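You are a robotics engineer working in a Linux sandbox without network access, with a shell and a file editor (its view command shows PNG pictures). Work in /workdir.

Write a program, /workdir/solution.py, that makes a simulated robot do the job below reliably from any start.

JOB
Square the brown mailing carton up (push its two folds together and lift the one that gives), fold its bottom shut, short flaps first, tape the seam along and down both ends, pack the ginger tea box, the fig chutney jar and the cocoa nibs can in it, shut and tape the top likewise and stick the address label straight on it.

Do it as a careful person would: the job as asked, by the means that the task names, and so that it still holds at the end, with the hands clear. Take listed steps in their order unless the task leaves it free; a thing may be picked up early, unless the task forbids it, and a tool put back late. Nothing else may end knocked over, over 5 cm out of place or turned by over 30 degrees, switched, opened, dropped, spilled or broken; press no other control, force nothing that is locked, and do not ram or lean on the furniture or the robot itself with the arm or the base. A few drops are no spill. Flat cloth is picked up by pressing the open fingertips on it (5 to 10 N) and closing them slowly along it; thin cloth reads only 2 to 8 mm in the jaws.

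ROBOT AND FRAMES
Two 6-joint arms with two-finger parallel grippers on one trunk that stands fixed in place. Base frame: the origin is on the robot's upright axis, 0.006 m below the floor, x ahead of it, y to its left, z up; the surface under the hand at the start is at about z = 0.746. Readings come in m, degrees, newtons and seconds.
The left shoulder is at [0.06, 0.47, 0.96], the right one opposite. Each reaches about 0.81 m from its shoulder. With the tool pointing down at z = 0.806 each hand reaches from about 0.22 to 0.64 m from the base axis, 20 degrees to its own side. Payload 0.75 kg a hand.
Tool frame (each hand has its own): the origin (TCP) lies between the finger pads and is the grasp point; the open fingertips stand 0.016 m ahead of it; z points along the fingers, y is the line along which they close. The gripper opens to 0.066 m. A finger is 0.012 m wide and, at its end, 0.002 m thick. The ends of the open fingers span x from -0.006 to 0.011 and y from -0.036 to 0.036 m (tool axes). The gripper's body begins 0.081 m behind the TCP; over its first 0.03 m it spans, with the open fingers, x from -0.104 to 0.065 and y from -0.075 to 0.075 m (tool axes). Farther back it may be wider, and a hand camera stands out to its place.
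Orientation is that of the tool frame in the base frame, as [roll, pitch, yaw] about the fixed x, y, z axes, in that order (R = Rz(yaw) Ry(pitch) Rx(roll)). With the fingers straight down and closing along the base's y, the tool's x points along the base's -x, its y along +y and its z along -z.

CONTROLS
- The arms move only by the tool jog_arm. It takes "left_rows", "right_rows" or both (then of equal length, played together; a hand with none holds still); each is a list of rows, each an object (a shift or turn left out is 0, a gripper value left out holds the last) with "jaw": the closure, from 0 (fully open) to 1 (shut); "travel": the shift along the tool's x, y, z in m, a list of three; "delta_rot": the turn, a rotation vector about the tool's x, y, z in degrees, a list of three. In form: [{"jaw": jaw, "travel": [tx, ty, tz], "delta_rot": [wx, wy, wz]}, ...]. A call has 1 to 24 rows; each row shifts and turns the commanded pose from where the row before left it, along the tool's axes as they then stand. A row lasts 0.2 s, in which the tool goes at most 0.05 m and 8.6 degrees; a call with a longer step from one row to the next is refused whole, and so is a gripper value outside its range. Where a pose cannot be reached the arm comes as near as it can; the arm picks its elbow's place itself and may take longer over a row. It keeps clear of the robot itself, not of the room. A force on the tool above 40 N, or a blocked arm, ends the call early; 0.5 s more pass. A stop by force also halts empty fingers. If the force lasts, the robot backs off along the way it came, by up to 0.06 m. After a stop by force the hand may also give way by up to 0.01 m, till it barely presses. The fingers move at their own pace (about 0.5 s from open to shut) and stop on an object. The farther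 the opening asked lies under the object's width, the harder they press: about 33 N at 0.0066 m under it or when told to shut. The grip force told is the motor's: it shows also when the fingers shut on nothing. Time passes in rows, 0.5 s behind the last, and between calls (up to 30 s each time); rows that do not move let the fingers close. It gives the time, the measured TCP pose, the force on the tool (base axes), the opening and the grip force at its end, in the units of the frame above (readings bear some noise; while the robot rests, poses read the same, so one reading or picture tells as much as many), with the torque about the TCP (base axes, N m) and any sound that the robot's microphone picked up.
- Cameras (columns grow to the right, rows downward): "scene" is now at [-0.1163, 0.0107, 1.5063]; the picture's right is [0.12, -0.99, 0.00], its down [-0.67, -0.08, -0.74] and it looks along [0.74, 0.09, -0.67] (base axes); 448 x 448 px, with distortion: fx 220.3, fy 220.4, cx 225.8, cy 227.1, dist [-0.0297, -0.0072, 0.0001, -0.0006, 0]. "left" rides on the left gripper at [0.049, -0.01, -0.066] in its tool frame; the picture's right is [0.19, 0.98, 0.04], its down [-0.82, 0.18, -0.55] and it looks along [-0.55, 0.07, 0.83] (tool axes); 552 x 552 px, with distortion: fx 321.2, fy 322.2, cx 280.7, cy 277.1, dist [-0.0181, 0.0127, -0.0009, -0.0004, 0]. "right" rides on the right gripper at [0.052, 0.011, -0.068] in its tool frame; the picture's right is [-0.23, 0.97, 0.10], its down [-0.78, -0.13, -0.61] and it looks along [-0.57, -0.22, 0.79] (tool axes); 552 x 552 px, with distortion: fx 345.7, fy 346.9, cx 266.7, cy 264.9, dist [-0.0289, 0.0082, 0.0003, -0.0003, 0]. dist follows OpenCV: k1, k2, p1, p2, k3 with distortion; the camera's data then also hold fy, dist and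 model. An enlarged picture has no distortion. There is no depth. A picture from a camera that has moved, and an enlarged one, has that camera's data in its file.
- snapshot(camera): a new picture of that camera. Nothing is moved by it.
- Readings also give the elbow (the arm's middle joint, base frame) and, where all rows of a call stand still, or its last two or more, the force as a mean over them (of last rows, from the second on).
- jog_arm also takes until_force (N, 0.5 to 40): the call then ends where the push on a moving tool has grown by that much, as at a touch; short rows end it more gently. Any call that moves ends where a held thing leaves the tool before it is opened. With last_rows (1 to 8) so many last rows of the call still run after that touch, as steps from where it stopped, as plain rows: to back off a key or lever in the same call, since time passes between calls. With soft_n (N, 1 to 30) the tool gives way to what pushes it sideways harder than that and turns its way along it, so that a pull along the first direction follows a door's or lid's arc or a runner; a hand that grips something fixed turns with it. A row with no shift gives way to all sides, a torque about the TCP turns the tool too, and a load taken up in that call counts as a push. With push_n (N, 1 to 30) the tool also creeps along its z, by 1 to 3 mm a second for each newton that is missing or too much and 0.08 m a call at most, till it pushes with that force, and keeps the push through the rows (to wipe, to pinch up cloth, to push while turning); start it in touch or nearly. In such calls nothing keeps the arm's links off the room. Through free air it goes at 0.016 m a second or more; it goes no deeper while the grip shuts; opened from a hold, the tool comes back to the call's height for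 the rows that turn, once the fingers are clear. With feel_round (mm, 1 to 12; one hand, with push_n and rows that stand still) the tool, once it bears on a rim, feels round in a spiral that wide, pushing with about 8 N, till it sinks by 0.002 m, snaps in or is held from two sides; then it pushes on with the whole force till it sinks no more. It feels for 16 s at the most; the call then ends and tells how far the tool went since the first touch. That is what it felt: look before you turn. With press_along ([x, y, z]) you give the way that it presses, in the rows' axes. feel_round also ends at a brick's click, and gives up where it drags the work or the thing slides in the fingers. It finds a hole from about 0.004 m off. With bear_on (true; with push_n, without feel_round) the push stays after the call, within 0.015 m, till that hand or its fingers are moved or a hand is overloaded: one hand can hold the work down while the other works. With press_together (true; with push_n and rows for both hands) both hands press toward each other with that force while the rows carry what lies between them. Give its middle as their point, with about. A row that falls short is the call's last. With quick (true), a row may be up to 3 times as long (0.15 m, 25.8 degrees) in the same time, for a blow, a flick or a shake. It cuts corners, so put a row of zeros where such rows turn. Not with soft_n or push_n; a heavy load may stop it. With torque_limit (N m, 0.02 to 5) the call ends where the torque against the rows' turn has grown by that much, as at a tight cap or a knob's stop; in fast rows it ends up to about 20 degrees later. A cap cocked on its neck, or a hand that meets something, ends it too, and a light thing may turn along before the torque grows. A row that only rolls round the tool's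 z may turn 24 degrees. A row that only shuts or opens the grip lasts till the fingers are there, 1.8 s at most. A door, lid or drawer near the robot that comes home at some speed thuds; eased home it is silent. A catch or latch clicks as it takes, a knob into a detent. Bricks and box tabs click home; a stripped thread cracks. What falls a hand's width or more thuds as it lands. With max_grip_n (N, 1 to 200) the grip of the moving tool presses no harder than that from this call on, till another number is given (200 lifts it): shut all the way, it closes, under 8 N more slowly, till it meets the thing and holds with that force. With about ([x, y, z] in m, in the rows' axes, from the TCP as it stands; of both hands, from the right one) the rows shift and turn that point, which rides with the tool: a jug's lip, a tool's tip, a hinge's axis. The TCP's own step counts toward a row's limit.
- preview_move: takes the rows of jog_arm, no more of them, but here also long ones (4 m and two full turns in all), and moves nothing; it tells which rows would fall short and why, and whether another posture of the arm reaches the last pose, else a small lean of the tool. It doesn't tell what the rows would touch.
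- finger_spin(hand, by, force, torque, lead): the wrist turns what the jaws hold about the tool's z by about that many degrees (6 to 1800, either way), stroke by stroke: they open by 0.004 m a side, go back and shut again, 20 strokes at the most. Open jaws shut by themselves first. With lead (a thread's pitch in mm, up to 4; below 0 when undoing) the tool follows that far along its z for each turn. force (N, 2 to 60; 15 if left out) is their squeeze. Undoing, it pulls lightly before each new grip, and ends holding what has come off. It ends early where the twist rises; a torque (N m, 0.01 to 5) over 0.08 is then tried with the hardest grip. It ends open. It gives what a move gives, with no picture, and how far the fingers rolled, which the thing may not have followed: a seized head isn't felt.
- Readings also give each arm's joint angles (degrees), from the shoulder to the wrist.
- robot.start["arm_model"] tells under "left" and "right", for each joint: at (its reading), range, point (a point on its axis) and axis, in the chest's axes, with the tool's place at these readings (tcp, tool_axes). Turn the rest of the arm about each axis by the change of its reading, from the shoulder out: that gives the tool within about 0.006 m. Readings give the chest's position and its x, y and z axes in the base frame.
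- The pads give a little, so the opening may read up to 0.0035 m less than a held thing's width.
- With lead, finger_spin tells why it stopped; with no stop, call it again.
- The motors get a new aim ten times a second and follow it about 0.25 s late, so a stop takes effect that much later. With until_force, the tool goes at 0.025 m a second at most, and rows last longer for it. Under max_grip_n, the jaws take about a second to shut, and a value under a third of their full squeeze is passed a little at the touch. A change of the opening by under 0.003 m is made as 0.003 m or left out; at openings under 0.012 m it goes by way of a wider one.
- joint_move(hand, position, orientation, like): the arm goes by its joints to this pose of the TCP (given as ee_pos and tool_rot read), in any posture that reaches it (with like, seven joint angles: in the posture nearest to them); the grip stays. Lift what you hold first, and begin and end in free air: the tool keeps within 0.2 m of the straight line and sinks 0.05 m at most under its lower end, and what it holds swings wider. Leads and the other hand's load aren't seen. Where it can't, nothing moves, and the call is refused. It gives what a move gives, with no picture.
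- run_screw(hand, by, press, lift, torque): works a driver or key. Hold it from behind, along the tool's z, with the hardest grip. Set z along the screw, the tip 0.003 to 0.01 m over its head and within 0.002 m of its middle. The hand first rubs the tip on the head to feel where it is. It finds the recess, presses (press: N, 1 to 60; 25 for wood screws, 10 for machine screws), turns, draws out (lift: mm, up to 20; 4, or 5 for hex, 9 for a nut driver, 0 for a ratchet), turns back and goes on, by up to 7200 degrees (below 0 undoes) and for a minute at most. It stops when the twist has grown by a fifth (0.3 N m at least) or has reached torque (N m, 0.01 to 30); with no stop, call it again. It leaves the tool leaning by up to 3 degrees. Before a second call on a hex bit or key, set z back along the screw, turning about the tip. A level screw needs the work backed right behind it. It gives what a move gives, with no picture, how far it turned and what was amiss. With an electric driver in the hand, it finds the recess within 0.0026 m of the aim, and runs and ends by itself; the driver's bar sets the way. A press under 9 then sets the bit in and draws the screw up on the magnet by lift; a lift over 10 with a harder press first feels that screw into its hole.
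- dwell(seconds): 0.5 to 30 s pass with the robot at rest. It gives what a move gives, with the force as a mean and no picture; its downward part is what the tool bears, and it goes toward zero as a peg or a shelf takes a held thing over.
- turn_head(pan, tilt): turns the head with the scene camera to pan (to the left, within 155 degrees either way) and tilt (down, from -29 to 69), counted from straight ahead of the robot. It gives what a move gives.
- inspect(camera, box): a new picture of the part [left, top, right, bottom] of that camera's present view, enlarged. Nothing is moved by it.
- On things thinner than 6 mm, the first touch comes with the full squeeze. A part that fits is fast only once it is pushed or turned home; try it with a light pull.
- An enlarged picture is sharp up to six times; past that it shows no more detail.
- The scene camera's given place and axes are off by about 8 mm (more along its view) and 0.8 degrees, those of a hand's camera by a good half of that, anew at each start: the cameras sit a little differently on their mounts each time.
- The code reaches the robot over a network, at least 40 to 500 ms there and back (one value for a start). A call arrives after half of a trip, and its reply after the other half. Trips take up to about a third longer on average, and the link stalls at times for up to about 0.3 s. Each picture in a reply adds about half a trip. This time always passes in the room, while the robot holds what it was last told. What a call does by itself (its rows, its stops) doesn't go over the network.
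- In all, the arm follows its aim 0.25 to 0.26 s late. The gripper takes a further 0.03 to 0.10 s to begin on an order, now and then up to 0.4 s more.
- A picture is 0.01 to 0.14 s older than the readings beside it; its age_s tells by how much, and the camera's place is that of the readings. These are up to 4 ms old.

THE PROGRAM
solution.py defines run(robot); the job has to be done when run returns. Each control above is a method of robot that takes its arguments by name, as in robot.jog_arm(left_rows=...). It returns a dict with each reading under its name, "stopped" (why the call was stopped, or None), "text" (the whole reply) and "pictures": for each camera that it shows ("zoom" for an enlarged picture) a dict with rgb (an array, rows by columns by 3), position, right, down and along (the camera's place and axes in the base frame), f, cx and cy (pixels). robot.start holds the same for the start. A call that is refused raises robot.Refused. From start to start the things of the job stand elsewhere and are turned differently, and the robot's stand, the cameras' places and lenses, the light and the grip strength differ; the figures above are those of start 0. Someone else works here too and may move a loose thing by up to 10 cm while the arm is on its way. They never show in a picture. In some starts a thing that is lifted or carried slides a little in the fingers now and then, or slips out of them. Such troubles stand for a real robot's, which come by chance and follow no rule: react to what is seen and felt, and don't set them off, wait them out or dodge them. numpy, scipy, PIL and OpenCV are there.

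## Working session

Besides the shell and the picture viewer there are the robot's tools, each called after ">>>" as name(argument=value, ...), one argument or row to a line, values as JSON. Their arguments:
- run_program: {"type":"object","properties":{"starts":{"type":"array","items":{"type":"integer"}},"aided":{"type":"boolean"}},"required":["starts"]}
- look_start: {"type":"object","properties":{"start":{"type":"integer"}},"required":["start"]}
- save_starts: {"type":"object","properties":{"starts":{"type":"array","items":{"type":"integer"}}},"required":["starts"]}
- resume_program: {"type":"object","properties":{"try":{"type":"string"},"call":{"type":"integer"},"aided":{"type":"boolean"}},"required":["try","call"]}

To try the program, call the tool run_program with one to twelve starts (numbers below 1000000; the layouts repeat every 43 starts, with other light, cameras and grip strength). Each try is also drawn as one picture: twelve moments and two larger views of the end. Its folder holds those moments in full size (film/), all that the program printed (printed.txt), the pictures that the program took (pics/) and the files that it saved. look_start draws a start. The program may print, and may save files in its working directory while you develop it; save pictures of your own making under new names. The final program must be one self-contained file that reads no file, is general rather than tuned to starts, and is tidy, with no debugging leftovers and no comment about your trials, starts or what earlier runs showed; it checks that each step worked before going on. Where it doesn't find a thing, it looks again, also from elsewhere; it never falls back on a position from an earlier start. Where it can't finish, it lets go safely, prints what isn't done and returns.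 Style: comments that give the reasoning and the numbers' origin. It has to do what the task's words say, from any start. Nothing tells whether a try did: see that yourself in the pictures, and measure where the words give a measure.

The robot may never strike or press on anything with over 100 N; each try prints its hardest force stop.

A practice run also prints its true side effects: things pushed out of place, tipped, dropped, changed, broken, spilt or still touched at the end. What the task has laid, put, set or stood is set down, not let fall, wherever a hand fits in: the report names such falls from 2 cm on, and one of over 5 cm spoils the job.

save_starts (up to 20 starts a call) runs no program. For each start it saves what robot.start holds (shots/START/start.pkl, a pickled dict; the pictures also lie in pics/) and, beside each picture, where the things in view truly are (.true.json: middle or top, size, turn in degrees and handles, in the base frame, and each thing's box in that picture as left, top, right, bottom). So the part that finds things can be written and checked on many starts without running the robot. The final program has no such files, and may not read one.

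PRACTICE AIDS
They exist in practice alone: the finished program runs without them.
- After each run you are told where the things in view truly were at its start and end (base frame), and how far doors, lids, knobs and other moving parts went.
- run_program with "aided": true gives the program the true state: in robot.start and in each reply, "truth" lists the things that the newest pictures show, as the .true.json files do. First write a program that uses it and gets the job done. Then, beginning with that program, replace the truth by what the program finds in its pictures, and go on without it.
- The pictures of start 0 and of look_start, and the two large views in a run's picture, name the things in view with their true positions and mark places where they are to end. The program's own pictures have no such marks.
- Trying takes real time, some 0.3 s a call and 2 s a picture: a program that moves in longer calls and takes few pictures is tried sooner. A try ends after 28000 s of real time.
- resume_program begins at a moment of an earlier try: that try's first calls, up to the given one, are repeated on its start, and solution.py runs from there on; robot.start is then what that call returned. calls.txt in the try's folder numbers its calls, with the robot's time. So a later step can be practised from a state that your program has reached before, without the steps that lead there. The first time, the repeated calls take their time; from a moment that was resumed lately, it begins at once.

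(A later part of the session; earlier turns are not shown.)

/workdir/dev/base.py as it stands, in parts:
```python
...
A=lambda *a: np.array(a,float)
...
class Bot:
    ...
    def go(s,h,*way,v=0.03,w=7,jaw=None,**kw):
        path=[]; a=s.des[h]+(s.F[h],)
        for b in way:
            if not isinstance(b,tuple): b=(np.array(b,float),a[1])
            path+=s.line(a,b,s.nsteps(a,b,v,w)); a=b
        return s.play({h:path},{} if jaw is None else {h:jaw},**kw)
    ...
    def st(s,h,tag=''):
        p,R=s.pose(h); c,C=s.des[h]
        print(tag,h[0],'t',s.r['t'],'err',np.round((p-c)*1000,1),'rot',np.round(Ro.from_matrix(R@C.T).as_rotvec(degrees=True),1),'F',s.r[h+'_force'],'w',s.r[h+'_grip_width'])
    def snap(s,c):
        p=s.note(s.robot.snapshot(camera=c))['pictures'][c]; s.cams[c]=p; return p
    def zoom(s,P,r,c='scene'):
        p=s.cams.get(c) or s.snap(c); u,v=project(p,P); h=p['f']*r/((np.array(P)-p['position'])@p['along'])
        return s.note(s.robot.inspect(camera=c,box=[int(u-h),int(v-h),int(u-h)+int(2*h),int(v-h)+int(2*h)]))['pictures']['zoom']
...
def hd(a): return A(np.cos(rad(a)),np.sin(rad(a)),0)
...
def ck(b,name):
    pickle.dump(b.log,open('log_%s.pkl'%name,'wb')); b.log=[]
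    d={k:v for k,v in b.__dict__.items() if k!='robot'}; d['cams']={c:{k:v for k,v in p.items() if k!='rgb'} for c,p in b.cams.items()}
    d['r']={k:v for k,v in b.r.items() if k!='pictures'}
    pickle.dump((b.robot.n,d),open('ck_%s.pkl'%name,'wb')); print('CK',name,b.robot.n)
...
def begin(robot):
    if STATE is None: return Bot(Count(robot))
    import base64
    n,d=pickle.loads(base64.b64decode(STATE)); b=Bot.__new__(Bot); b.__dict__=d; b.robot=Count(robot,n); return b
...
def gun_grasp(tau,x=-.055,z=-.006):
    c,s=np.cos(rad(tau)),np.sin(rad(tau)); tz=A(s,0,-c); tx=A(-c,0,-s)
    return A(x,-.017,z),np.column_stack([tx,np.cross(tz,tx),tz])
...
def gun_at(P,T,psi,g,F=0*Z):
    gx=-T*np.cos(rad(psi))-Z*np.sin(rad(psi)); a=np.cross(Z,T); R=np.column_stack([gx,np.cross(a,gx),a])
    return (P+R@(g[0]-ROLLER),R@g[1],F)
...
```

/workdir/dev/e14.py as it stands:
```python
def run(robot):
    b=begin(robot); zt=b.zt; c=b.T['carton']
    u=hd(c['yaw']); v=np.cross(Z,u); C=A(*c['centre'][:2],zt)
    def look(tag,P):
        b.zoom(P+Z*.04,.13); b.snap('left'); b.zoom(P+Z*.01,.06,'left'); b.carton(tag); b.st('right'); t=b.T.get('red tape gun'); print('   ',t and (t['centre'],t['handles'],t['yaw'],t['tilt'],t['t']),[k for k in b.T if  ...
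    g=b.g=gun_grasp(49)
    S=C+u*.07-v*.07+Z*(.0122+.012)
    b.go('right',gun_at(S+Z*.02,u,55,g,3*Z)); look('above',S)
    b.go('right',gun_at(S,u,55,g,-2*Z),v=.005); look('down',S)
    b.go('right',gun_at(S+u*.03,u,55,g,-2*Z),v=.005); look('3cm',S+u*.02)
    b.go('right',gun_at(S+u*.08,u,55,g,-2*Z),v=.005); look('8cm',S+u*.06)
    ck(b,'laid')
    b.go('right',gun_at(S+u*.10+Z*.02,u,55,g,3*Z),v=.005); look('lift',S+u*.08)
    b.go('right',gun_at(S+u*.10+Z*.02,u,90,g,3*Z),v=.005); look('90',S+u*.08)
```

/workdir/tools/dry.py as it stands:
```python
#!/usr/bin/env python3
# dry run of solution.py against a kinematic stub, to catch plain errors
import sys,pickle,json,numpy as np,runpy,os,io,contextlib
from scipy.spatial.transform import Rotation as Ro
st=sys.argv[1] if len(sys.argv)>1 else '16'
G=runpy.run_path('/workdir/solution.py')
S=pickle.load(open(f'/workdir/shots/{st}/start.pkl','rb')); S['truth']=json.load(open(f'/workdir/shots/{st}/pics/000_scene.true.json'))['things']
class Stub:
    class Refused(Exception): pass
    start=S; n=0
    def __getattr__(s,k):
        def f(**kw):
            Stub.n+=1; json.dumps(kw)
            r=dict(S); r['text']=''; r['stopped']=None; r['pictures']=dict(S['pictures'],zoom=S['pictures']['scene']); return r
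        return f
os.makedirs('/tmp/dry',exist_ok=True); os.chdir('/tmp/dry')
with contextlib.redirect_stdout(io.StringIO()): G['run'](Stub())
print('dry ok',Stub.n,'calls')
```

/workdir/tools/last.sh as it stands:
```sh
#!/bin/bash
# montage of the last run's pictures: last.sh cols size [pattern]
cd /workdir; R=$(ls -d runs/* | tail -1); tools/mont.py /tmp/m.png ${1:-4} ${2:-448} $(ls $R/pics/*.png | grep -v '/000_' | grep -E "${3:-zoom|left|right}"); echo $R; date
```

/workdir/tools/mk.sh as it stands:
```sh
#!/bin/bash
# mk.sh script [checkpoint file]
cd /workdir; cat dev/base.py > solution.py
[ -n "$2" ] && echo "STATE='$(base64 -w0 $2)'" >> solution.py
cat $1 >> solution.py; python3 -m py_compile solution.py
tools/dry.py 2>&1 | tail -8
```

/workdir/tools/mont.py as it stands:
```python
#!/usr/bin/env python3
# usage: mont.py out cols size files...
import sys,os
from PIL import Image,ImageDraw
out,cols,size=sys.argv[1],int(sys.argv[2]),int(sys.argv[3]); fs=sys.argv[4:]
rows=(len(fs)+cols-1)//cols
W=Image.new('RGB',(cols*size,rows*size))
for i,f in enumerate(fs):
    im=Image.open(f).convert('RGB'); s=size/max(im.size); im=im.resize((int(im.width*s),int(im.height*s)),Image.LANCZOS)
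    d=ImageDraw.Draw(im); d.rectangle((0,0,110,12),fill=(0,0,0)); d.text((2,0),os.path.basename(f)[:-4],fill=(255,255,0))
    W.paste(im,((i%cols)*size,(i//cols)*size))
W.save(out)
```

View /tmp/m.png

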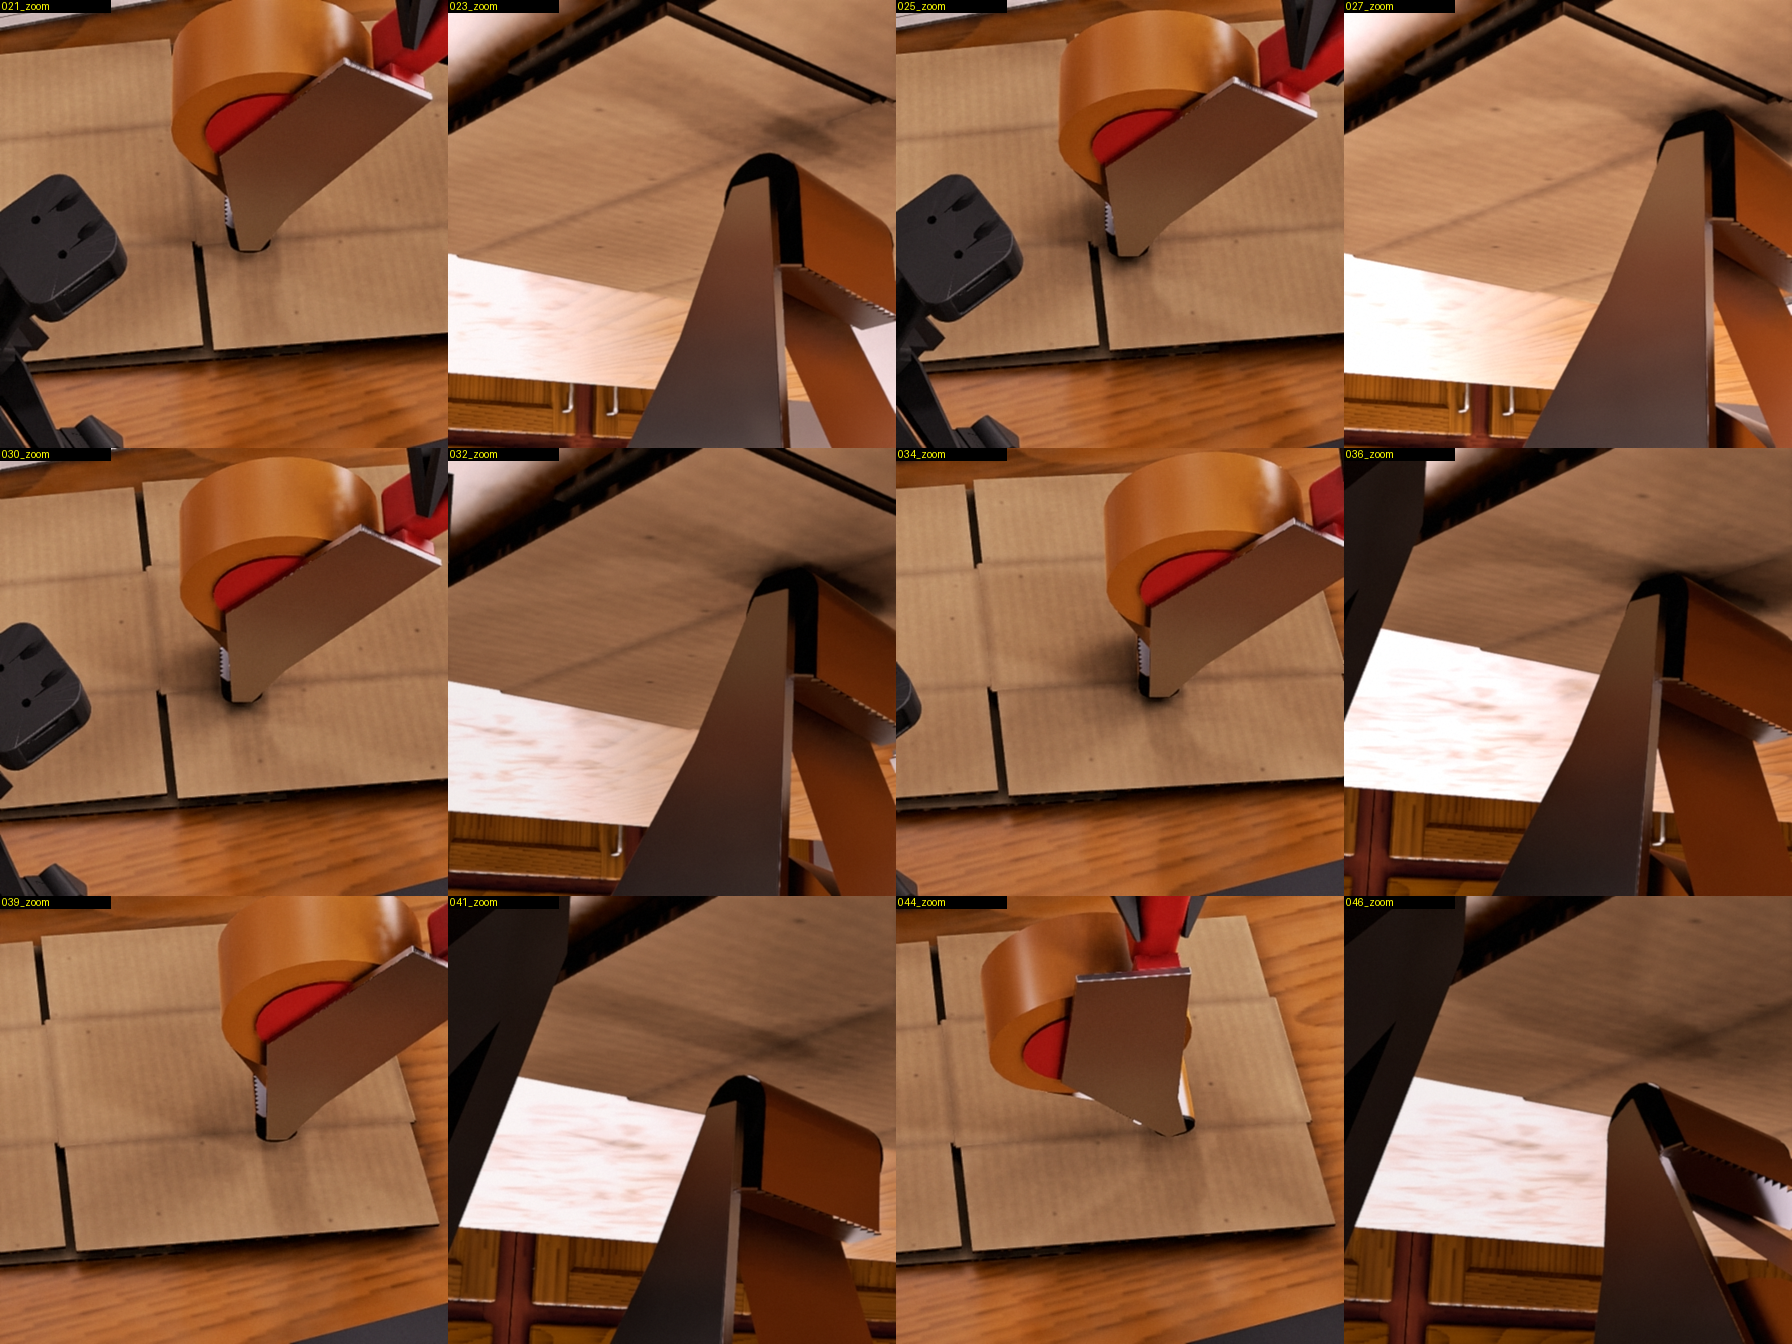

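```bash
cd /workdir && sed -i 's/gun_grasp(49)/gun_grasp(40.3)/' dev/e14.py && tools/mk.sh dev/e14.py runs/026_start16/ck_over.pkl
```

```text
dry ok 24 calls
```

>>> resume_program(
  try="026_start16",
  call=14,
  aided=true,
)

```text
start 16: the program ran to its end; ended at 47 s after 24 calls; force stops 0; side effects: parcel gun is still touched; picture: runs/028_start16/film.png
truly, at the start (base frame, m): brown mailing carton middle [0.44, -0.133, 0.739], turned -101.0 degrees; ginger tea box middle [0.271, 0.129, 0.766], turned -34.0 degrees; brown mailing carton inside top [0.396, -0.124, 0.815], turned -101.0 degrees; fig chutney jar middle [0.41, 0.119, 0.77], turned -80.0 degrees; cocoa nibs can middle [0.339, 0.207, 0.77], turned -114.0 degrees; address label middle [0.537, 0.135, 0.812], turned -70.0 degrees; brown mailing carton front bottom flap middle [0.352, -0.116, 0.739], turned to 0.0 degrees (shut 90.0, open 0.0); brown mailing carton back bottom flap middle [0.324, -0.263, 0.748], turned to 0.0 degrees (shut 90.0, open 0.0); brown mailing carton back wall middle [0.412, -0.28, 0.748], turned to 178.0 degrees (shut 90.0, open 0.0); brown mailing carton left bottom flap middle [0.363, -0.082, 0.745], turned to 0.0 degrees (shut 90.0, open 0.0); brown mailing carton left wall middle [0.446, -0.098, 0.745], turned to 2.0 degrees (shut 90.0, open 0.0); brown mailing carton front top flap middle [0.527, -0.149, 0.739], turned to 0.0 degrees (shut 90.0, open 0.0); brown mailing carton back top flap middle [0.499, -0.296, 0.748], turned to 0.0 degrees (shut 90.0, open 0.0); brown mailing carton left top flap middle [0.53, -0.114, 0.745], turned to 0.0 degrees (shut 90.0, open 0.0); label feeder middle [0.561, 0.144, 0.774], turned -70.0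 degrees; carton leaflet middle [0.695, -0.222, 0.87], turned -92.0 degrees
truly, at the end (base frame, m): ginger tea box middle [0.271, 0.129, 0.766], turned -34.0 degrees; brown mailing carton inside top [0.396, -0.124, 0.815], turned -101.0 degrees; fig chutney jar middle [0.41, 0.119, 0.77], turned -80.0 degrees; address label middle [0.537, 0.135, 0.812], turned -70.0 degrees; red tape gun middle [0.341, -0.235, 0.918], turned -52.0 degrees; brown mailing carton left bottom flap middle [0.363, -0.082, 0.745], turned to -0.0 degrees (shut 90.0, open 0.0); brown mailing carton front bottom flap middle [0.352, -0.116, 0.739], turned to 0.0 degrees (shut 90.0, open 0.0); brown mailing carton left wall middle [0.446, -0.098, 0.745], turned to 2.0 degrees (shut 90.0, open 0.0); brown mailing carton back bottom flap middle [0.324, -0.263, 0.748], turned to 0.4 degrees (shut 90.0, open 0.0); brown mailing carton right bottom flap middle [0.322, -0.298, 0.741], turned to -0.0 degrees (shut 90.0, open 0.0); brown mailing carton back wall middle [0.412, -0.28, 0.748], turned to 178.0 degrees (shut 90.0, open 0.0); brown mailing carton back top flap middle [0.499, -0.296, 0.748], turned to 0.0 degrees (shut 90.0, open 0.0); brown mailing carton left top flap middle [0.53, -0.114, 0.745], turned to -0.0 degrees (shut 90.0, open 0.0); brown mailing carton front top flap middle [0.527, -0.149, 0.739], turned to 0.0 degrees (shut 90.0, open 0.0); label feeder middle [0.561, 0.144, 0.774], turned -70.0 degrees; carton leaflet middle [0.695, -0.222, 0.87], turned -92.0 degrees
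truly, parts that move: brown mailing carton front bottom flap turns from 90 (shut) to 0 (open) degrees: 0 at the start, 0 to 0 on the way, 0 at the end; brown mailing carton back bottom flap turns from 90 (shut) to 0 (open) degrees: 0 at the start, 0 to 0.5 on the way, 0.4 at the end; brown mailing carton back wall turns from 90 (shut) to 0 (open) degrees: 178 at the start, 178 to 178 on the way, 178 at the end; brown mailing carton left bottom flap turns from 90 (shut) to 0 (open) degrees: 0 at the start, 0 to 0 on the way, -0 at the end; brown mailing carton left wall turns from 90 (shut) to 0 (open) degrees: 2 at the start, 2 to 2 on the way, 2 at the end; brown mailing carton front top flap turns from 90 (shut) to 0 (open) degrees: 0 at the start, 0 to 0 on the way, 0 at the end; brown mailing carton back top flap turns from 90 (shut) to 0 (open) degrees: 0 at the start, 0 to 0 on the way, 0 at the end; brown mailing carton left top flap turns from 90 (shut) to 0 (open) degrees: 0 at the start, 0 to 0 on the way, -0 at the end
above carton [0.44, -0.133, 0.739] -101.0 0 in [0.396, -0.124, 0.815] bbf=0 btf=0 bw=178 fbf=0 ftf=0 lbf=0 ltf=0 lw=2 rbf=0
 r t 26.4 err [-0.9 -1.2 -0.7] rot [-0.7  0.6 -0. ] F [-12.7, -2.3, -4.2] w 0.0218
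    ([0.343, -0.223, 0.92], [[0.33, -0.288, 0.988]], 78.0, 89, 26.4) ['red tape gun']
down carton [0.44, -0.133, 0.739] -101.0 0 in [0.396, -0.124, 0.815] bbf=0 btf=0 bw=178 fbf=0 ftf=0 lbf=0 ltf=0 lw=2 rbf=0
 r t 29.2 err [1.3 1.5 2.2] rot [ 1.3 -1.   0.8] F [4.3, -0.7, 11.1] w 0.0218
    ([0.346, -0.219, 0.905], [[0.332, -0.286, 0.97]], 77.0, 88, 29.2) ['red tape gun']
3cm carton [0.44, -0.133, 0.739] -101.0 0 in [0.396, -0.124, 0.815] bbf=0 btf=0 bw=178 fbf=0 ftf=0 lbf=0 ltf=0 lw=2 rbf=0
 r t 32.4 err [0.4 2.2 1. ] rot [ 1.5 -0.9  0.5] F [12.3, 3.4, 0.1] w 0.0218
    ([0.34, -0.247, 0.905], [[0.325, -0.315, 0.969]], 77.0, 88, 32.4) ['red tape gun']
8cm carton [0.44, -0.133, 0.742] -101.0 2 in [0.395, -0.127, 0.819] bbf=0 btf=0 bw=178 fbf=0 ftf=0 lbf=0 ltf=0 lw=2 rbf=0
 r t 36.5 err [0.7 0.7 1.4] rot [ 0.8 -0.6  0.3] F [12.7, 2.1, -0.8] w 0.0218
    ([0.331, -0.299, 0.904], [[0.316, -0.366, 0.97]], 77.0, 88, 36.5) ['red tape gun']
CK laid 30
lift carton [0.44, -0.133, 0.739] -101.0 0 in [0.396, -0.124, 0.815] bbf=0 btf=0 bw=178 fbf=0 ftf=0 lbf=0 ltf=0 lw=2 rbf=0
 r t 39.6 err [-1.4 -0.1  0.5] rot [-0.6  1.3  0.3] F [-1.0, 0.3, -11.2] w 0.0218
    ([0.324, -0.32, 0.922], [[0.311, -0.385, 0.99]], 79.0, 90, 39.6) ['red tape gun']
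90 carton [0.44, -0.133, 0.739] -101.0 0 in [0.396, -0.124, 0.815] bbf=0 btf=0 bw=178 fbf=0 ftf=0 lbf=0 ltf=0 lw=2 rbf=0
 r t 46.2 err [-1.8 -0.5  1.1] rot [-0.4  0.6  0.1] F [-14.6, -4.8, -6.6] w 0.0218
    ([0.341, -0.235, 0.918], [[0.337, -0.25, 1.012]], -52.0, 89, 46.2) ['red tape gun']
```

```bash
cd /workdir && tools/last.sh 4 448 zoom
```

```text
runs/028_start16
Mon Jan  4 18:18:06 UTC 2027
```

View /tmp/m.png

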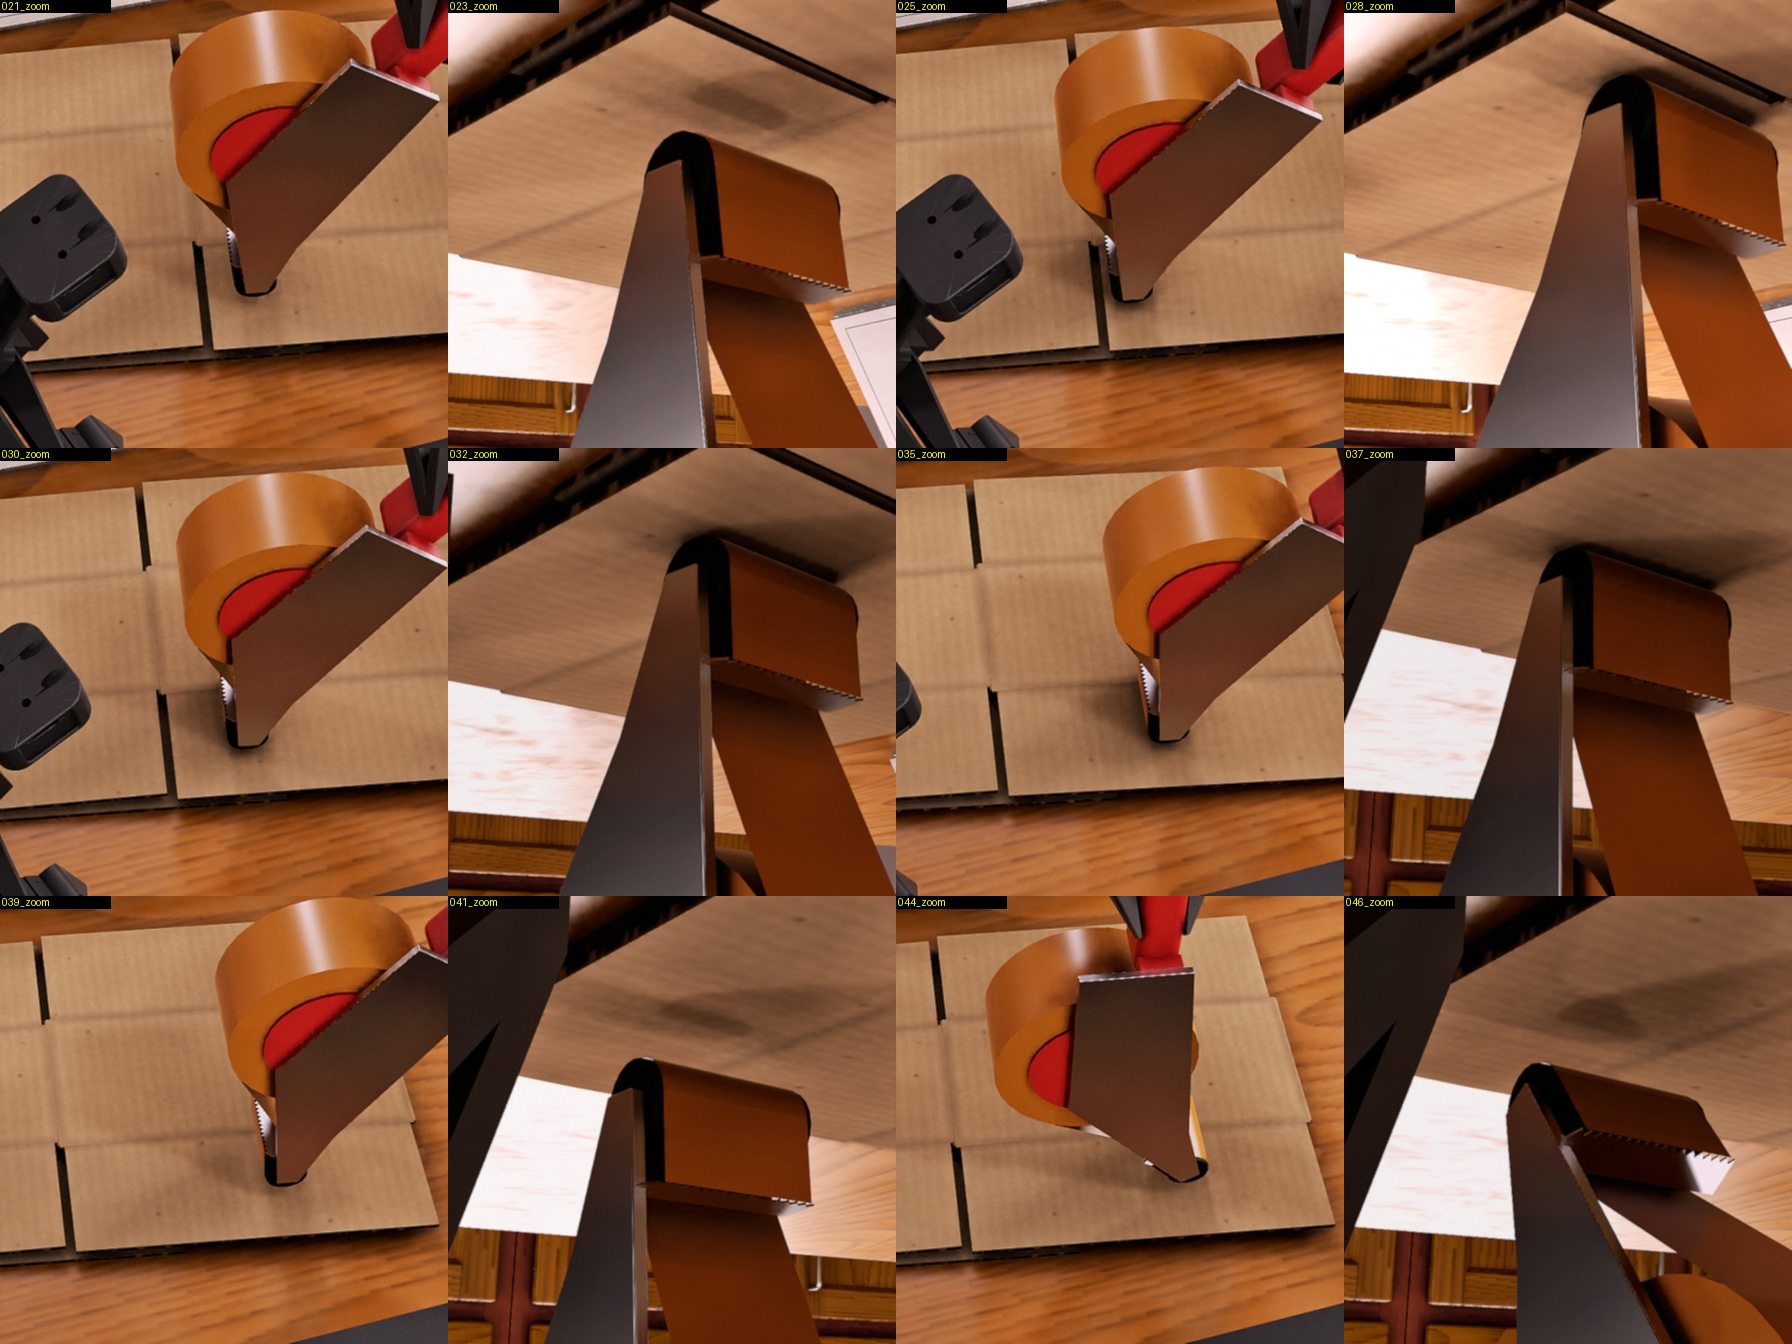

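```bash
cd /workdir && cat > dev/e14.py <<'EOF'
def run(robot):
    b=begin(robot); zt=b.zt; c=b.T['carton']
    u=hd(c['yaw']); v=np.cross(Z,u); C=A(*c['centre'][:2],zt)
    def look(tag,P):
        b.zoom(P+Z*.04,.13); b.snap('left'); b.zoom(P+Z*.01,.06,'left'); b.st('right',tag); t=b.T.get('red tape gun'); print('   ',t and (t['centre'],t['handles'],t['yaw'],t['tilt'],t['t']),[k for k in b.T if 'tape' in k])
    g=b.g=gun_grasp(40.3)
    S=C+u*.07-v*.02+Z*(.0122+.012)
    b.go('right',gun_at(S+Z*.02,u,55,g,3*Z))
    b.go('right',gun_at(S,u,55,g,-6*Z),v=.005)
    b.go('right',gun_at(S+u*.04,u,55,g,-6*Z),v=.005); look('6N',S+u*.02)
    b.go('right',gun_at(S+u*.04,u,55,g,-12*Z),gun_at(S+u*.08,u,55,g,-12*Z),v=.005); look('12N',S+u*.06)
    ck(b,'laid')
    b.go('right',gun_at(S+u*.10+Z*.02,u,55,g,3*Z),v=.005); look('lift',S+u*.08)
    b.go('right',gun_at(S+u*.10+Z*.02,u,90,g,3*Z),v=.005)
    b.go('right',gun_at(S+u*.10,u,90,g,-10*Z),gun_at(S+u*.14,u,90,g,-10*Z),v=.005); look('90',S+u*.12)
    b.go('right',gun_at(S+u*.15+Z*.02,u,90,g,3*Z),v=.005); look('lift',S+u*.12)
EOF
tools/mk.sh dev/e14.py runs/026_start16/ck_over.pkl
```

```text
dry ok 23 calls
```

>>> resume_program(
  try="026_start16",
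  call=14,
  aided=true,
)

```text
start 16: the program ran to its end; ended at 52 s after 23 calls; force stops 0; side effects: parcel gun is still touched; picture: runs/029_start16/film.png
truly, at the start (base frame, m): brown mailing carton middle [0.44, -0.133, 0.739], turned -101.0 degrees; ginger tea box middle [0.271, 0.129, 0.766], turned -34.0 degrees; brown mailing carton inside top [0.396, -0.124, 0.815], turned -101.0 degrees; fig chutney jar middle [0.41, 0.119, 0.77], turned -80.0 degrees; cocoa nibs can middle [0.339, 0.207, 0.77], turned -114.0 degrees; address label middle [0.537, 0.135, 0.812], turned -70.0 degrees; brown mailing carton front bottom flap middle [0.352, -0.116, 0.739], turned to 0.0 degrees (shut 90.0, open 0.0); brown mailing carton back bottom flap middle [0.324, -0.263, 0.748], turned to 0.0 degrees (shut 90.0, open 0.0); brown mailing carton back wall middle [0.412, -0.28, 0.748], turned to 178.0 degrees (shut 90.0, open 0.0); brown mailing carton left bottom flap middle [0.363, -0.082, 0.745], turned to 0.0 degrees (shut 90.0, open 0.0); brown mailing carton left wall middle [0.446, -0.098, 0.745], turned to 2.0 degrees (shut 90.0, open 0.0); brown mailing carton front top flap middle [0.527, -0.149, 0.739], turned to 0.0 degrees (shut 90.0, open 0.0); brown mailing carton back top flap middle [0.499, -0.296, 0.748], turned to 0.0 degrees (shut 90.0, open 0.0); brown mailing carton left top flap middle [0.53, -0.114, 0.745], turned to 0.0 degrees (shut 90.0, open 0.0); label feeder middle [0.561, 0.144, 0.774], turned -70.0 degrees; carton leaflet middle [0.695, -0.222, 0.87], turned -92.0 degrees
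truly, at the end (base frame, m): brown mailing carton middle [0.44, -0.133, 0.739], turned -101.0 degrees; ginger tea box middle [0.271, 0.129, 0.766], turned -34.0 degrees; brown mailing carton inside top [0.396, -0.124, 0.815], turned -101.0 degrees; fig chutney jar middle [0.41, 0.119, 0.77], turned -80.0 degrees; address label middle [0.537, 0.135, 0.812], turned -70.0 degrees; red tape gun middle [0.38, -0.293, 0.915], turned -174.0 degrees; brown mailing carton left bottom flap middle [0.363, -0.082, 0.745], turned to 0.0 degrees (shut 90.0, open 0.0); brown mailing carton front bottom flap middle [0.352, -0.116, 0.739], turned to 0.0 degrees (shut 90.0, open 0.0); brown mailing carton left wall middle [0.446, -0.098, 0.745], turned to 2.0 degrees (shut 90.0, open 0.0); brown mailing carton back wall middle [0.412, -0.28, 0.748], turned to 178.0 degrees (shut 90.0, open 0.0); brown mailing carton back bottom flap middle [0.324, -0.263, 0.748], turned to 0.0 degrees (shut 90.0, open 0.0); brown mailing carton right bottom flap middle [0.322, -0.298, 0.741], turned to 0.0 degrees (shut 90.0, open 0.0); brown mailing carton back top flap middle [0.499, -0.296, 0.748], turned to 0.0 degrees (shut 90.0, open 0.0); brown mailing carton left top flap middle [0.53, -0.114, 0.745], turned to 0.0 degrees (shut 90.0, open 0.0); brown mailing carton front top flap middle [0.527, -0.149, 0.739], turned to 0.0 degrees (shut 90.0, open 0.0); carton leaflet middle [0.695, -0.222, 0.87], turned -92.0 degrees
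truly, parts that move: brown mailing carton front bottom flap turns from 90 (shut) to 0 (open) degrees: 0 at the start, 0 to 0 on the way, 0 at the end; brown mailing carton back bottom flap turns from 90 (shut) to 0 (open) degrees: 0 at the start, 0 to 0 on the way, 0 at the end; brown mailing carton back wall turns from 90 (shut) to 0 (open) degrees: 178 at the start, 178 to 178 on the way, 178 at the end; brown mailing carton left bottom flap turns from 90 (shut) to 0 (open) degrees: 0 at the start, 0 to 0 on the way, 0 at the end; brown mailing carton left wall turns from 90 (shut) to 0 (open) degrees: 2 at the start, 2 to 2 on the way, 2 at the end; brown mailing carton front top flap turns from 90 (shut) to 0 (open) degrees: 0 at the start, 0 to 0 on the way, 0 at the end; brown mailing carton back top flap turns from 90 (shut) to 0 (open) degrees: 0 at the start, 0 to 0 on the way, 0 at the end; brown mailing carton left top flap turns from 90 (shut) to 0 (open) degrees: 0 at the start, 0 to 0 on the way, 0 at the end
6N r t 30.6 err [ 2.1  2.5 -2.3] rot [ 1.5 -1.4  0.5] F [14.3, 2.4, 2.8] w 0.0218
    ([0.389, -0.266, 0.904], [[0.373, -0.336, 0.966]], 76.0, 88, 30.6) ['red tape gun']
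12N r t 34.7 err [ 4.4  2.2 -6.2] rot [ 1.3 -2.7  0.1] F [13.8, 2.2, 4.3] w 0.0222
    ([0.385, -0.304, 0.901], [[0.368, -0.376, 0.961]], 76.0, 88, 34.7) ['red tape gun']
CK laid 24
lift r t 37.8 err [-1.1 -1.1 -1.4] rot [-0.6  1.1  0.2] F [-1.1, 0.2, -11.0] w 0.0218
    ([0.372, -0.329, 0.921], [[0.361, -0.397, 0.987]], 81.0, 92, 37.8) ['red tape gun']
90 r t 48.0 err [2.8 3.1 2.3] rot [-0.4 -1.8 -1.2] F [13.5, 4.8, 16.1] w 0.0218
    ([0.388, -0.279, 0.901], [[0.382, -0.296, 0.994]], 7.0, 88, 48.0) ['red tape gun']
lift r t 51.0 err [-0.4 -0.6 -2.4] rot [-0.6  1.   0.3] F [-1.4, 0.8, -11.1] w 0.0218
    ([0.38, -0.293, 0.915], [[0.379, -0.31, 1.009]], -174.0, 91, 51.0) ['red tape gun']
```

```bash
cd /workdir && tools/last.sh 4 448 zoom
```

```text
runs/029_start16
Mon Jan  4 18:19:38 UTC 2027
```

View /tmp/m.png

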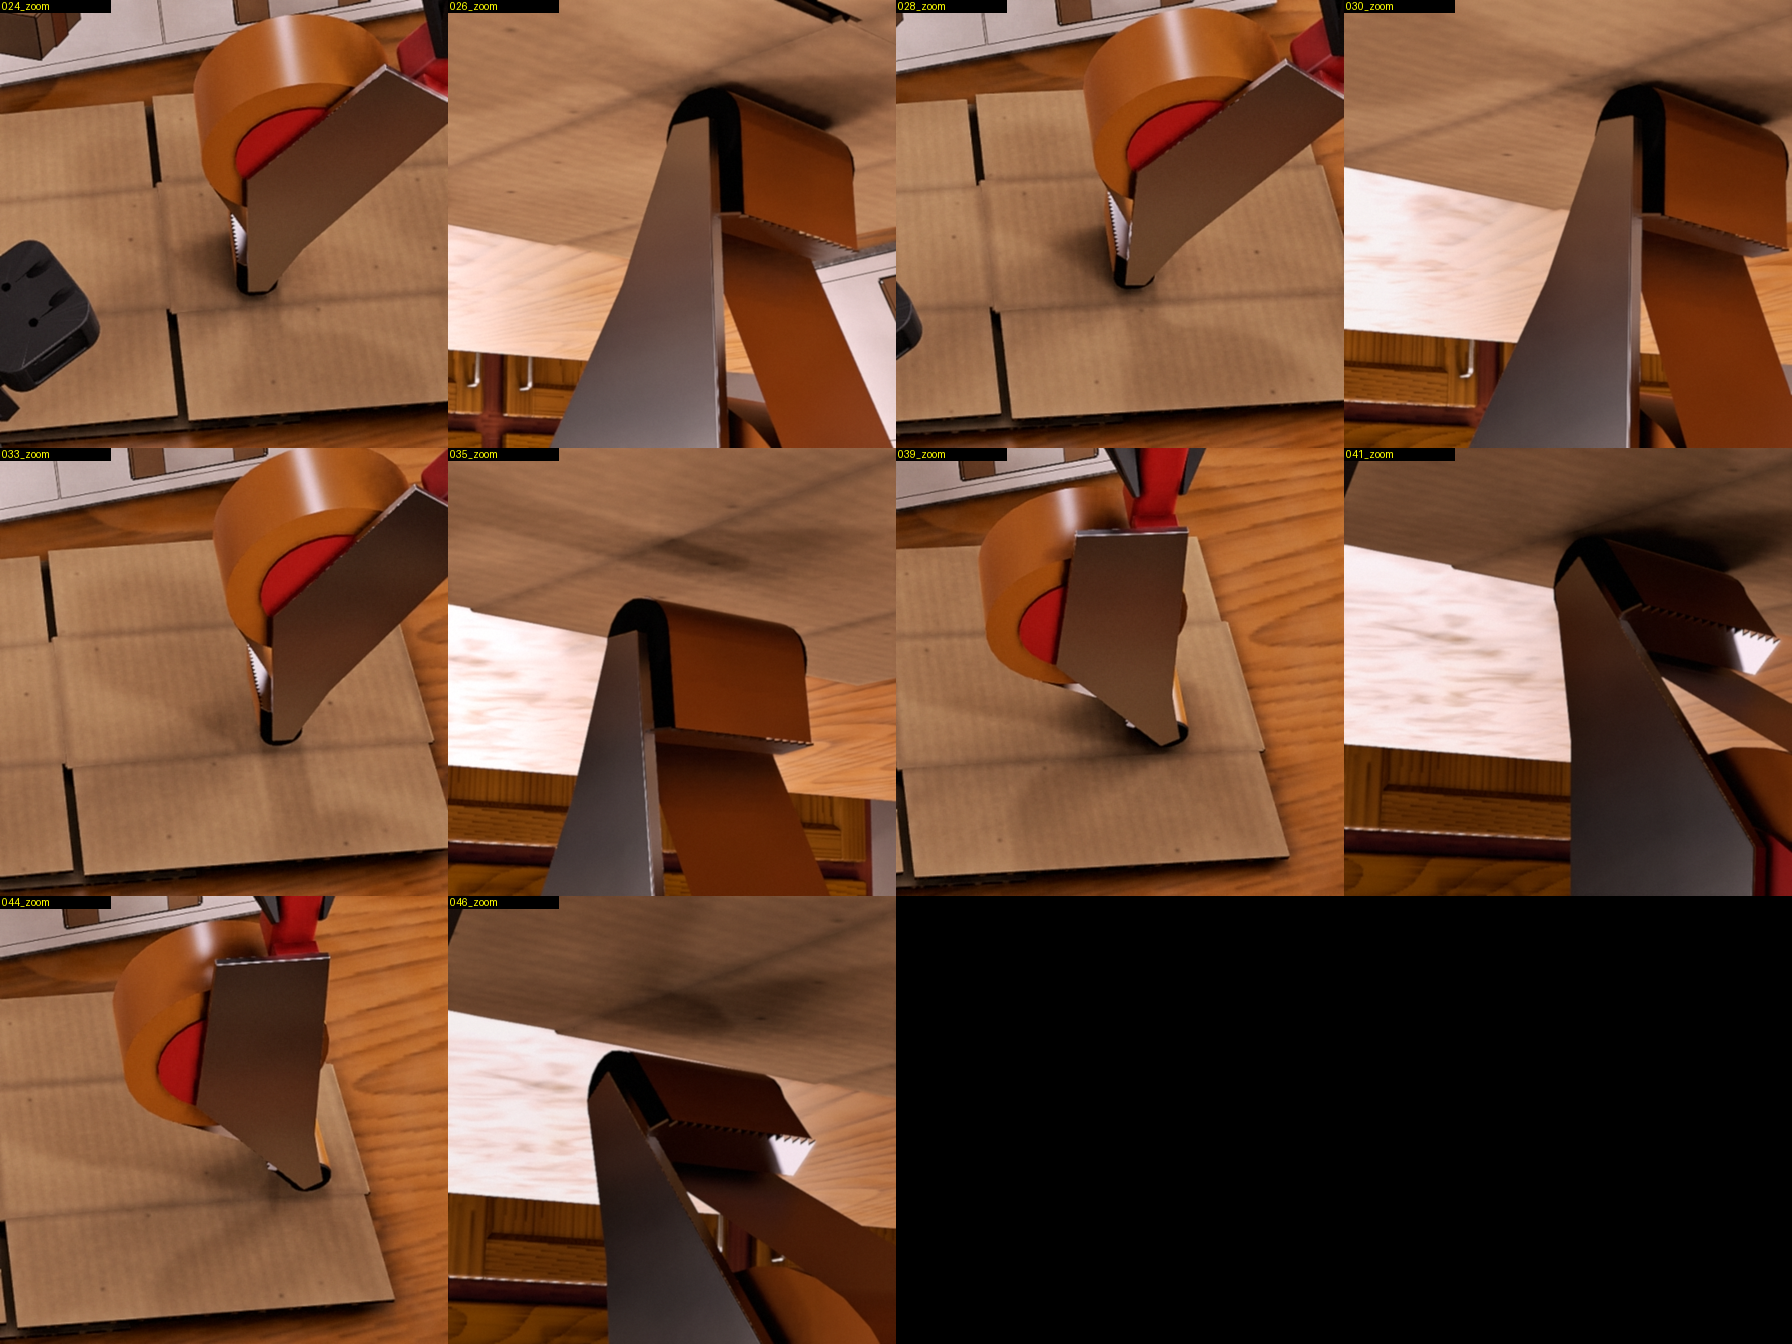

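```bash
cd /workdir && cut -c1-200 runs/020_start16/printed.txt; echo; cut -c1-200 runs/021_start16/printed.txt; echo; cut -c1-200 runs/022_start16/printed.txt
```

```text
enter right 31 [  26.7569   -7.4256  100.8315    0.       86.5941 -142.2431]
at90 carton [0.305, -0.152, 0.863] -100.0 90 in [0.38, -0.166, 0.908] bbf=0 btf=0 bw=95 fbf=0 ftf=0 lbf=0 lw=84 rbf=1 rtf=0 rw=84
  rel carton [0.312, -0.12, 0.863] -100.0 90 in [0.387, -0.133, 0.908] bbf=0 btf=0 bw=95 fbf=0 ftf=0 lbf=0 lw=84 rbf=1 rtf=0 rw=84
at110 carton [0.319, -0.088, 0.863] -99.0 90 in [0.395, -0.1, 0.908] bbf=0 btf=0 bw=95 fbf=0 ftf=0 lbf=0 lw=84 rbf=1 rtf=0 rw=84
  rel carton [0.326, -0.056, 0.863] -98.0 90 in [0.402, -0.067, 0.908] bbf=0 btf=0 bw=96 fbf=0 ftf=0 lbf=0 lw=84 rbf=1 rtf=0 rw=84
at135 carton [0.331, -0.028, 0.868] -98.0 90 in [0.407, -0.04, 0.913] bbf=0 btf=0 bw=96 fbf=0 ftf=0 lbf=0 lw=83 rbf=0 rtf=0 rw=83
  rel carton [0.337, 0.001, 0.869] -97.0 90 in [0.413, -0.006, 0.913] bbf=0 btf=0 bw=96 fbf=0 ftf=0 lbf=0 lw=83 rbf=1 rtf=0 rw=83
Traceback (most recent call last):
  File "solution.py", line 201, in run
    b.go('right',up(arc(s,0,gap=.015),.04),arc(s,0,gap=.015)); a0=0
    ~~~~^^^^^^^^^^^^^^^^^^^^^^^^^^^^^^^^^^^^^^^^^^^^^^^^^^^^^
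  File "solution.py", line 124, in go
    return s.play({h:path},{} if jaw is None else {h:jaw},**kw)
           ~~~~~~^^^^^^^^^^^^^^^^^^^^^^^^^^^^^^^^^^^^^^^^^^^^^^
  File "solution.py", line 93, in play
    q=near(h,*s.des[h],s.qd[h]); s.fr[h]=np.clip(s.fr[h]+5*(q-s.qd[h]),-FRIC,FRIC); s.qd[h]=q
  File "solution.py", line 61, in near
    if not S: raise RuntimeError('no ik %s %s %s'%(h,p,R[:,2]))
              ^^^^^^^^^^^^^^^^^^^^^^^^^^^^^^^^^^^^^^^^^^^^^^^^^
RuntimeError: no ik right [ 0.4077 -0.0155  1.0133] [ 0.  0. -1.]

enter left 20 [-45.5979  37.3454  57.8486 -46.3865  60.569   70.262 ]
enter right 44 [  -4.1698  -13.6775  129.4405   54.6621   68.8117 -106.4551]
30 carton [0.298, -0.18, 0.863] -101.0 90 in [0.374, -0.195, 0.908] bbf=0 bw=92 fbf=0 ftf=0 lbf=25 ltf=0 lw=87 rbf=29 rtf=0 rw=87
90 carton [0.298, -0.178, 0.863] -101.0 90 in [0.373, -0.192, 0.908] bbf=0 bw=92 fbf=0 ftf=2 lbf=71 ltf=0 lw=87 rbf=79 rtf=0 rw=87
 rel carton [0.297, -0.179, 0.863] -101.0 90 in [0.372, -0.193, 0.908] bbf=0 bw=93 fbf=0 ftf=1 lbf=36 ltf=0 lw=86 rbf=40 rtf=0 rw=86
90 wait carton [0.299, -0.18, 0.863] -101.0 90 in [0.374, -0.195, 0.908] bbf=-2 bw=92 fbf=-1 ftf=0 lbf=72 ltf=0 lw=87 rbf=80 rtf=0 rw=87
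 rel carton [0.299, -0.181, 0.863] -101.0 90 in [0.374, -0.196, 0.908] bbf=-1 bw=92 fbf=-1 ftf=0 lbf=41 ltf=0 lw=87 rbf=47 rtf=0 rw=87
110 carton [0.299, -0.182, 0.863] -101.0 90 in [0.374, -0.197, 0.908] bbf=-1 bw=92 fbf=-1 ftf=0 lbf=87 ltf=0 lw=87 rbf=103 rtf=0 rw=87
 rel carton [0.298, -0.184, 0.863] -101.0 90 in [0.373, -0.199, 0.908] bbf=-1 bw=93 fbf=-1 ftf=0 lbf=46 ltf=0 lw=86 rbf=54 rtf=0 rw=86
CK short0 57
enter right 34 [  33.7407   -0.6388   91.1955    0.       89.4433 -135.2593]
at125 carton [0.297, -0.192, 0.866] -102.0 90 in [0.372, -0.209, 0.91] bbf=-1 bw=92 fbf=-1 ftf=0 lbf=46 ltf=0 lw=87 rbf=110 rtf=0 rw=87
 r t 129.1 err [2.  2.2 1.7] rot [ 0.2 -0.3 -0. ] F [1.7, 4.2, 7.4] w 0.0
 rel carton [0.297, -0.188, 0.863] -102.0 90 in [0.372, -0.204, 0.908] bbf=-1 bw=92 fbf=-1 ftf=0 lbf=46 ltf=0 lw=87 rbf=60 rtf=0 rw=87
at140 carton [0.299, -0.179, 0.87] -102.0 90 in [0.375, -0.193, 0.915] bbf=-1 bw=92 fbf=-1 ftf=0 lbf=130 ltf=0 lw=87 rbf=60 rtf=0 rw=87
 r t 141.1 err [2.3 1.  7.1] rot [ 0.5 -0.8  0.1] F [-9.1, -10.8, 4.2] w 0.0
 rel carton [0.298, -0.186, 0.863] -102.0 90 in [0.373, -0.202, 0.908] bbf=-1 bw=92 fbf=-1 ftf=0 lbf=71 ltf=0 lw=87 rbf=60 rtf=0 rw=87
CK short 67

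enter left 19 [-44.9762  36.614   60.8229 -50.8604  58.6371  74.3655]
enter right 43 [  -5.7029  -12.9749  130.6402   57.9033   69.8349 -110.0356]
 l t 90.6 err [ 1.1 -0.5  4.3] rot [-0.5 -0.3 -0.1] F [3.1, -2.1, 7.4] w 0.0
 r t 90.6 err [2.5 0.5 0.4] rot [ 0.  -0.1 -0.1] F [2.3, 0.8, 8.5] w 0.0
held 0 carton [0.297, -0.178, 0.863] -101.0 90 in [0.372, -0.193, 0.908] bbf=0 bw=92 fbf=0 ftf=2 lbf=88 ltf=0 lw=87 rbf=93 rtf=0 rw=87
 rel carton [0.296, -0.178, 0.863] -101.0 90 in [0.372, -0.192, 0.908] bbf=0 bw=92 fbf=0 ftf=2 lbf=45 ltf=0 lw=87 rbf=47 rtf=0 rw=87
 l t 97.2 err [-1.3 -1.   1.1] rot [-0.3 -0.1 -0.1] F [3.1, -3.7, 6.5] w 0.0
 r t 97.2 err [ 2.1 -0.1  0.5] rot [-0.1  0.  -0.1] F [2.9, 0.8, 8.1] w 0.0
held 1 carton [0.298, -0.179, 0.863] -101.0 90 in [0.373, -0.194, 0.908] bbf=0 bw=92 fbf=0 ftf=1 lbf=91 ltf=0 lw=87 rbf=93 rtf=0 rw=87
 rel carton [0.298, -0.178, 0.863] -101.0 90 in [0.373, -0.193, 0.908] bbf=0 bw=92 fbf=0 ftf=1 lbf=54 ltf=0 lw=87 rbf=55 rtf=0 rw=87
 l t 134.2 err [-1.8 -0.9  2.9] rot [-0.4 -0.2 -0.4] F [2.7, -2.4, 5.5] w 0.0
 r t 134.2 err [ 2.4  0.  -0.5] rot [ 0.  -0.1 -0.1] F [3.4, 2.0, 7.1] w 0.0
held 2 carton [0.299, -0.179, 0.863] -101.0 90 in [0.374, -0.194, 0.908] bbf=0 bw=92 fbf=0 ftf=0 lbf=90 ltf=0 lw=87 rbf=94 rtf=0 rw=87
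 rel carton [0.299, -0.179, 0.863] -101.0 90 in [0.374, -0.194, 0.908] bbf=0 bw=92 fbf=0 ftf=0 lbf=54 ltf=0 lw=87 rbf=56 rtf=0 rw=87
 l t 202.2 err [-0.3 -1.2  2.8] rot [-0.5 -0.1 -0.2] F [2.1, -3.3, 7.1] w 0.0
 r t 202.2 err [ 1.5  0.1 -0.8] rot [ 0.1 -0.  -0. ] F [2.2, 1.9, 7.6] w 0.0
held 4 carton [0.3, -0.18, 0.863] -101.0 90 in [0.375, -0.195, 0.908] bbf=0 bw=92 fbf=0 ftf=0 lbf=91 ltf=0 lw=87 rbf=94 rtf=0 rw=87
 rel carton [0.299, -0.179, 0.863] -101.0 90 in [0.375, -0.195, 0.908] bbf=0 bw=92 fbf=0 ftf=0 lbf=54 ltf=0 lw=87 rbf=56 rtf=0 rw=87
 wait carton [0.299, -0.179, 0.863] -101.0 90 in [0.375, -0.195, 0.908] bbf=0 bw=92 fbf=0 ftf=0 lbf=54 ltf=0 lw=87 rbf=56 rtf=0 rw=87
```

```bash
cd /workdir && ls runs/*/pics/*zoom.png | head -30; ls pics | head
```

```text
runs/002_start0/pics/006_zoom.png
runs/003_start0/pics/006_zoom.png
runs/003_start0/pics/007_zoom.png
runs/003_start0/pics/008_zoom.png
runs/004_start0/pics/005_zoom.png
runs/004_start0/pics/006_zoom.png
runs/004_start0/pics/007_zoom.png
runs/004_start0/pics/011_zoom.png
runs/004_start0/pics/017_zoom.png
runs/004_start0/pics/023_zoom.png
runs/004_start0/pics/029_zoom.png
runs/006_start17/pics/006_zoom.png
runs/006_start17/pics/009_zoom.png
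runs/006_start17/pics/012_zoom.png
runs/006_start17/pics/014_zoom.png
runs/008_start16/pics/007_zoom.png
runs/008_start16/pics/010_zoom.png
runs/008_start16/pics/012_zoom.png
runs/008_start16/pics/015_zoom.png
runs/008_start16/pics/017_zoom.png
runs/008_start16/pics/020_zoom.png
runs/008_start16/pics/023_zoom.png
runs/009_start16/pics/006_zoom.png
runs/009_start16/pics/007_zoom.png
runs/009_start16/pics/008_zoom.png
runs/009_start16/pics/009_zoom.png
runs/009_start5/pics/005_zoom.png
runs/009_start5/pics/006_zoom.png
runs/009_start5/pics/007_zoom.png
runs/009_start5/pics/008_zoom.png
```

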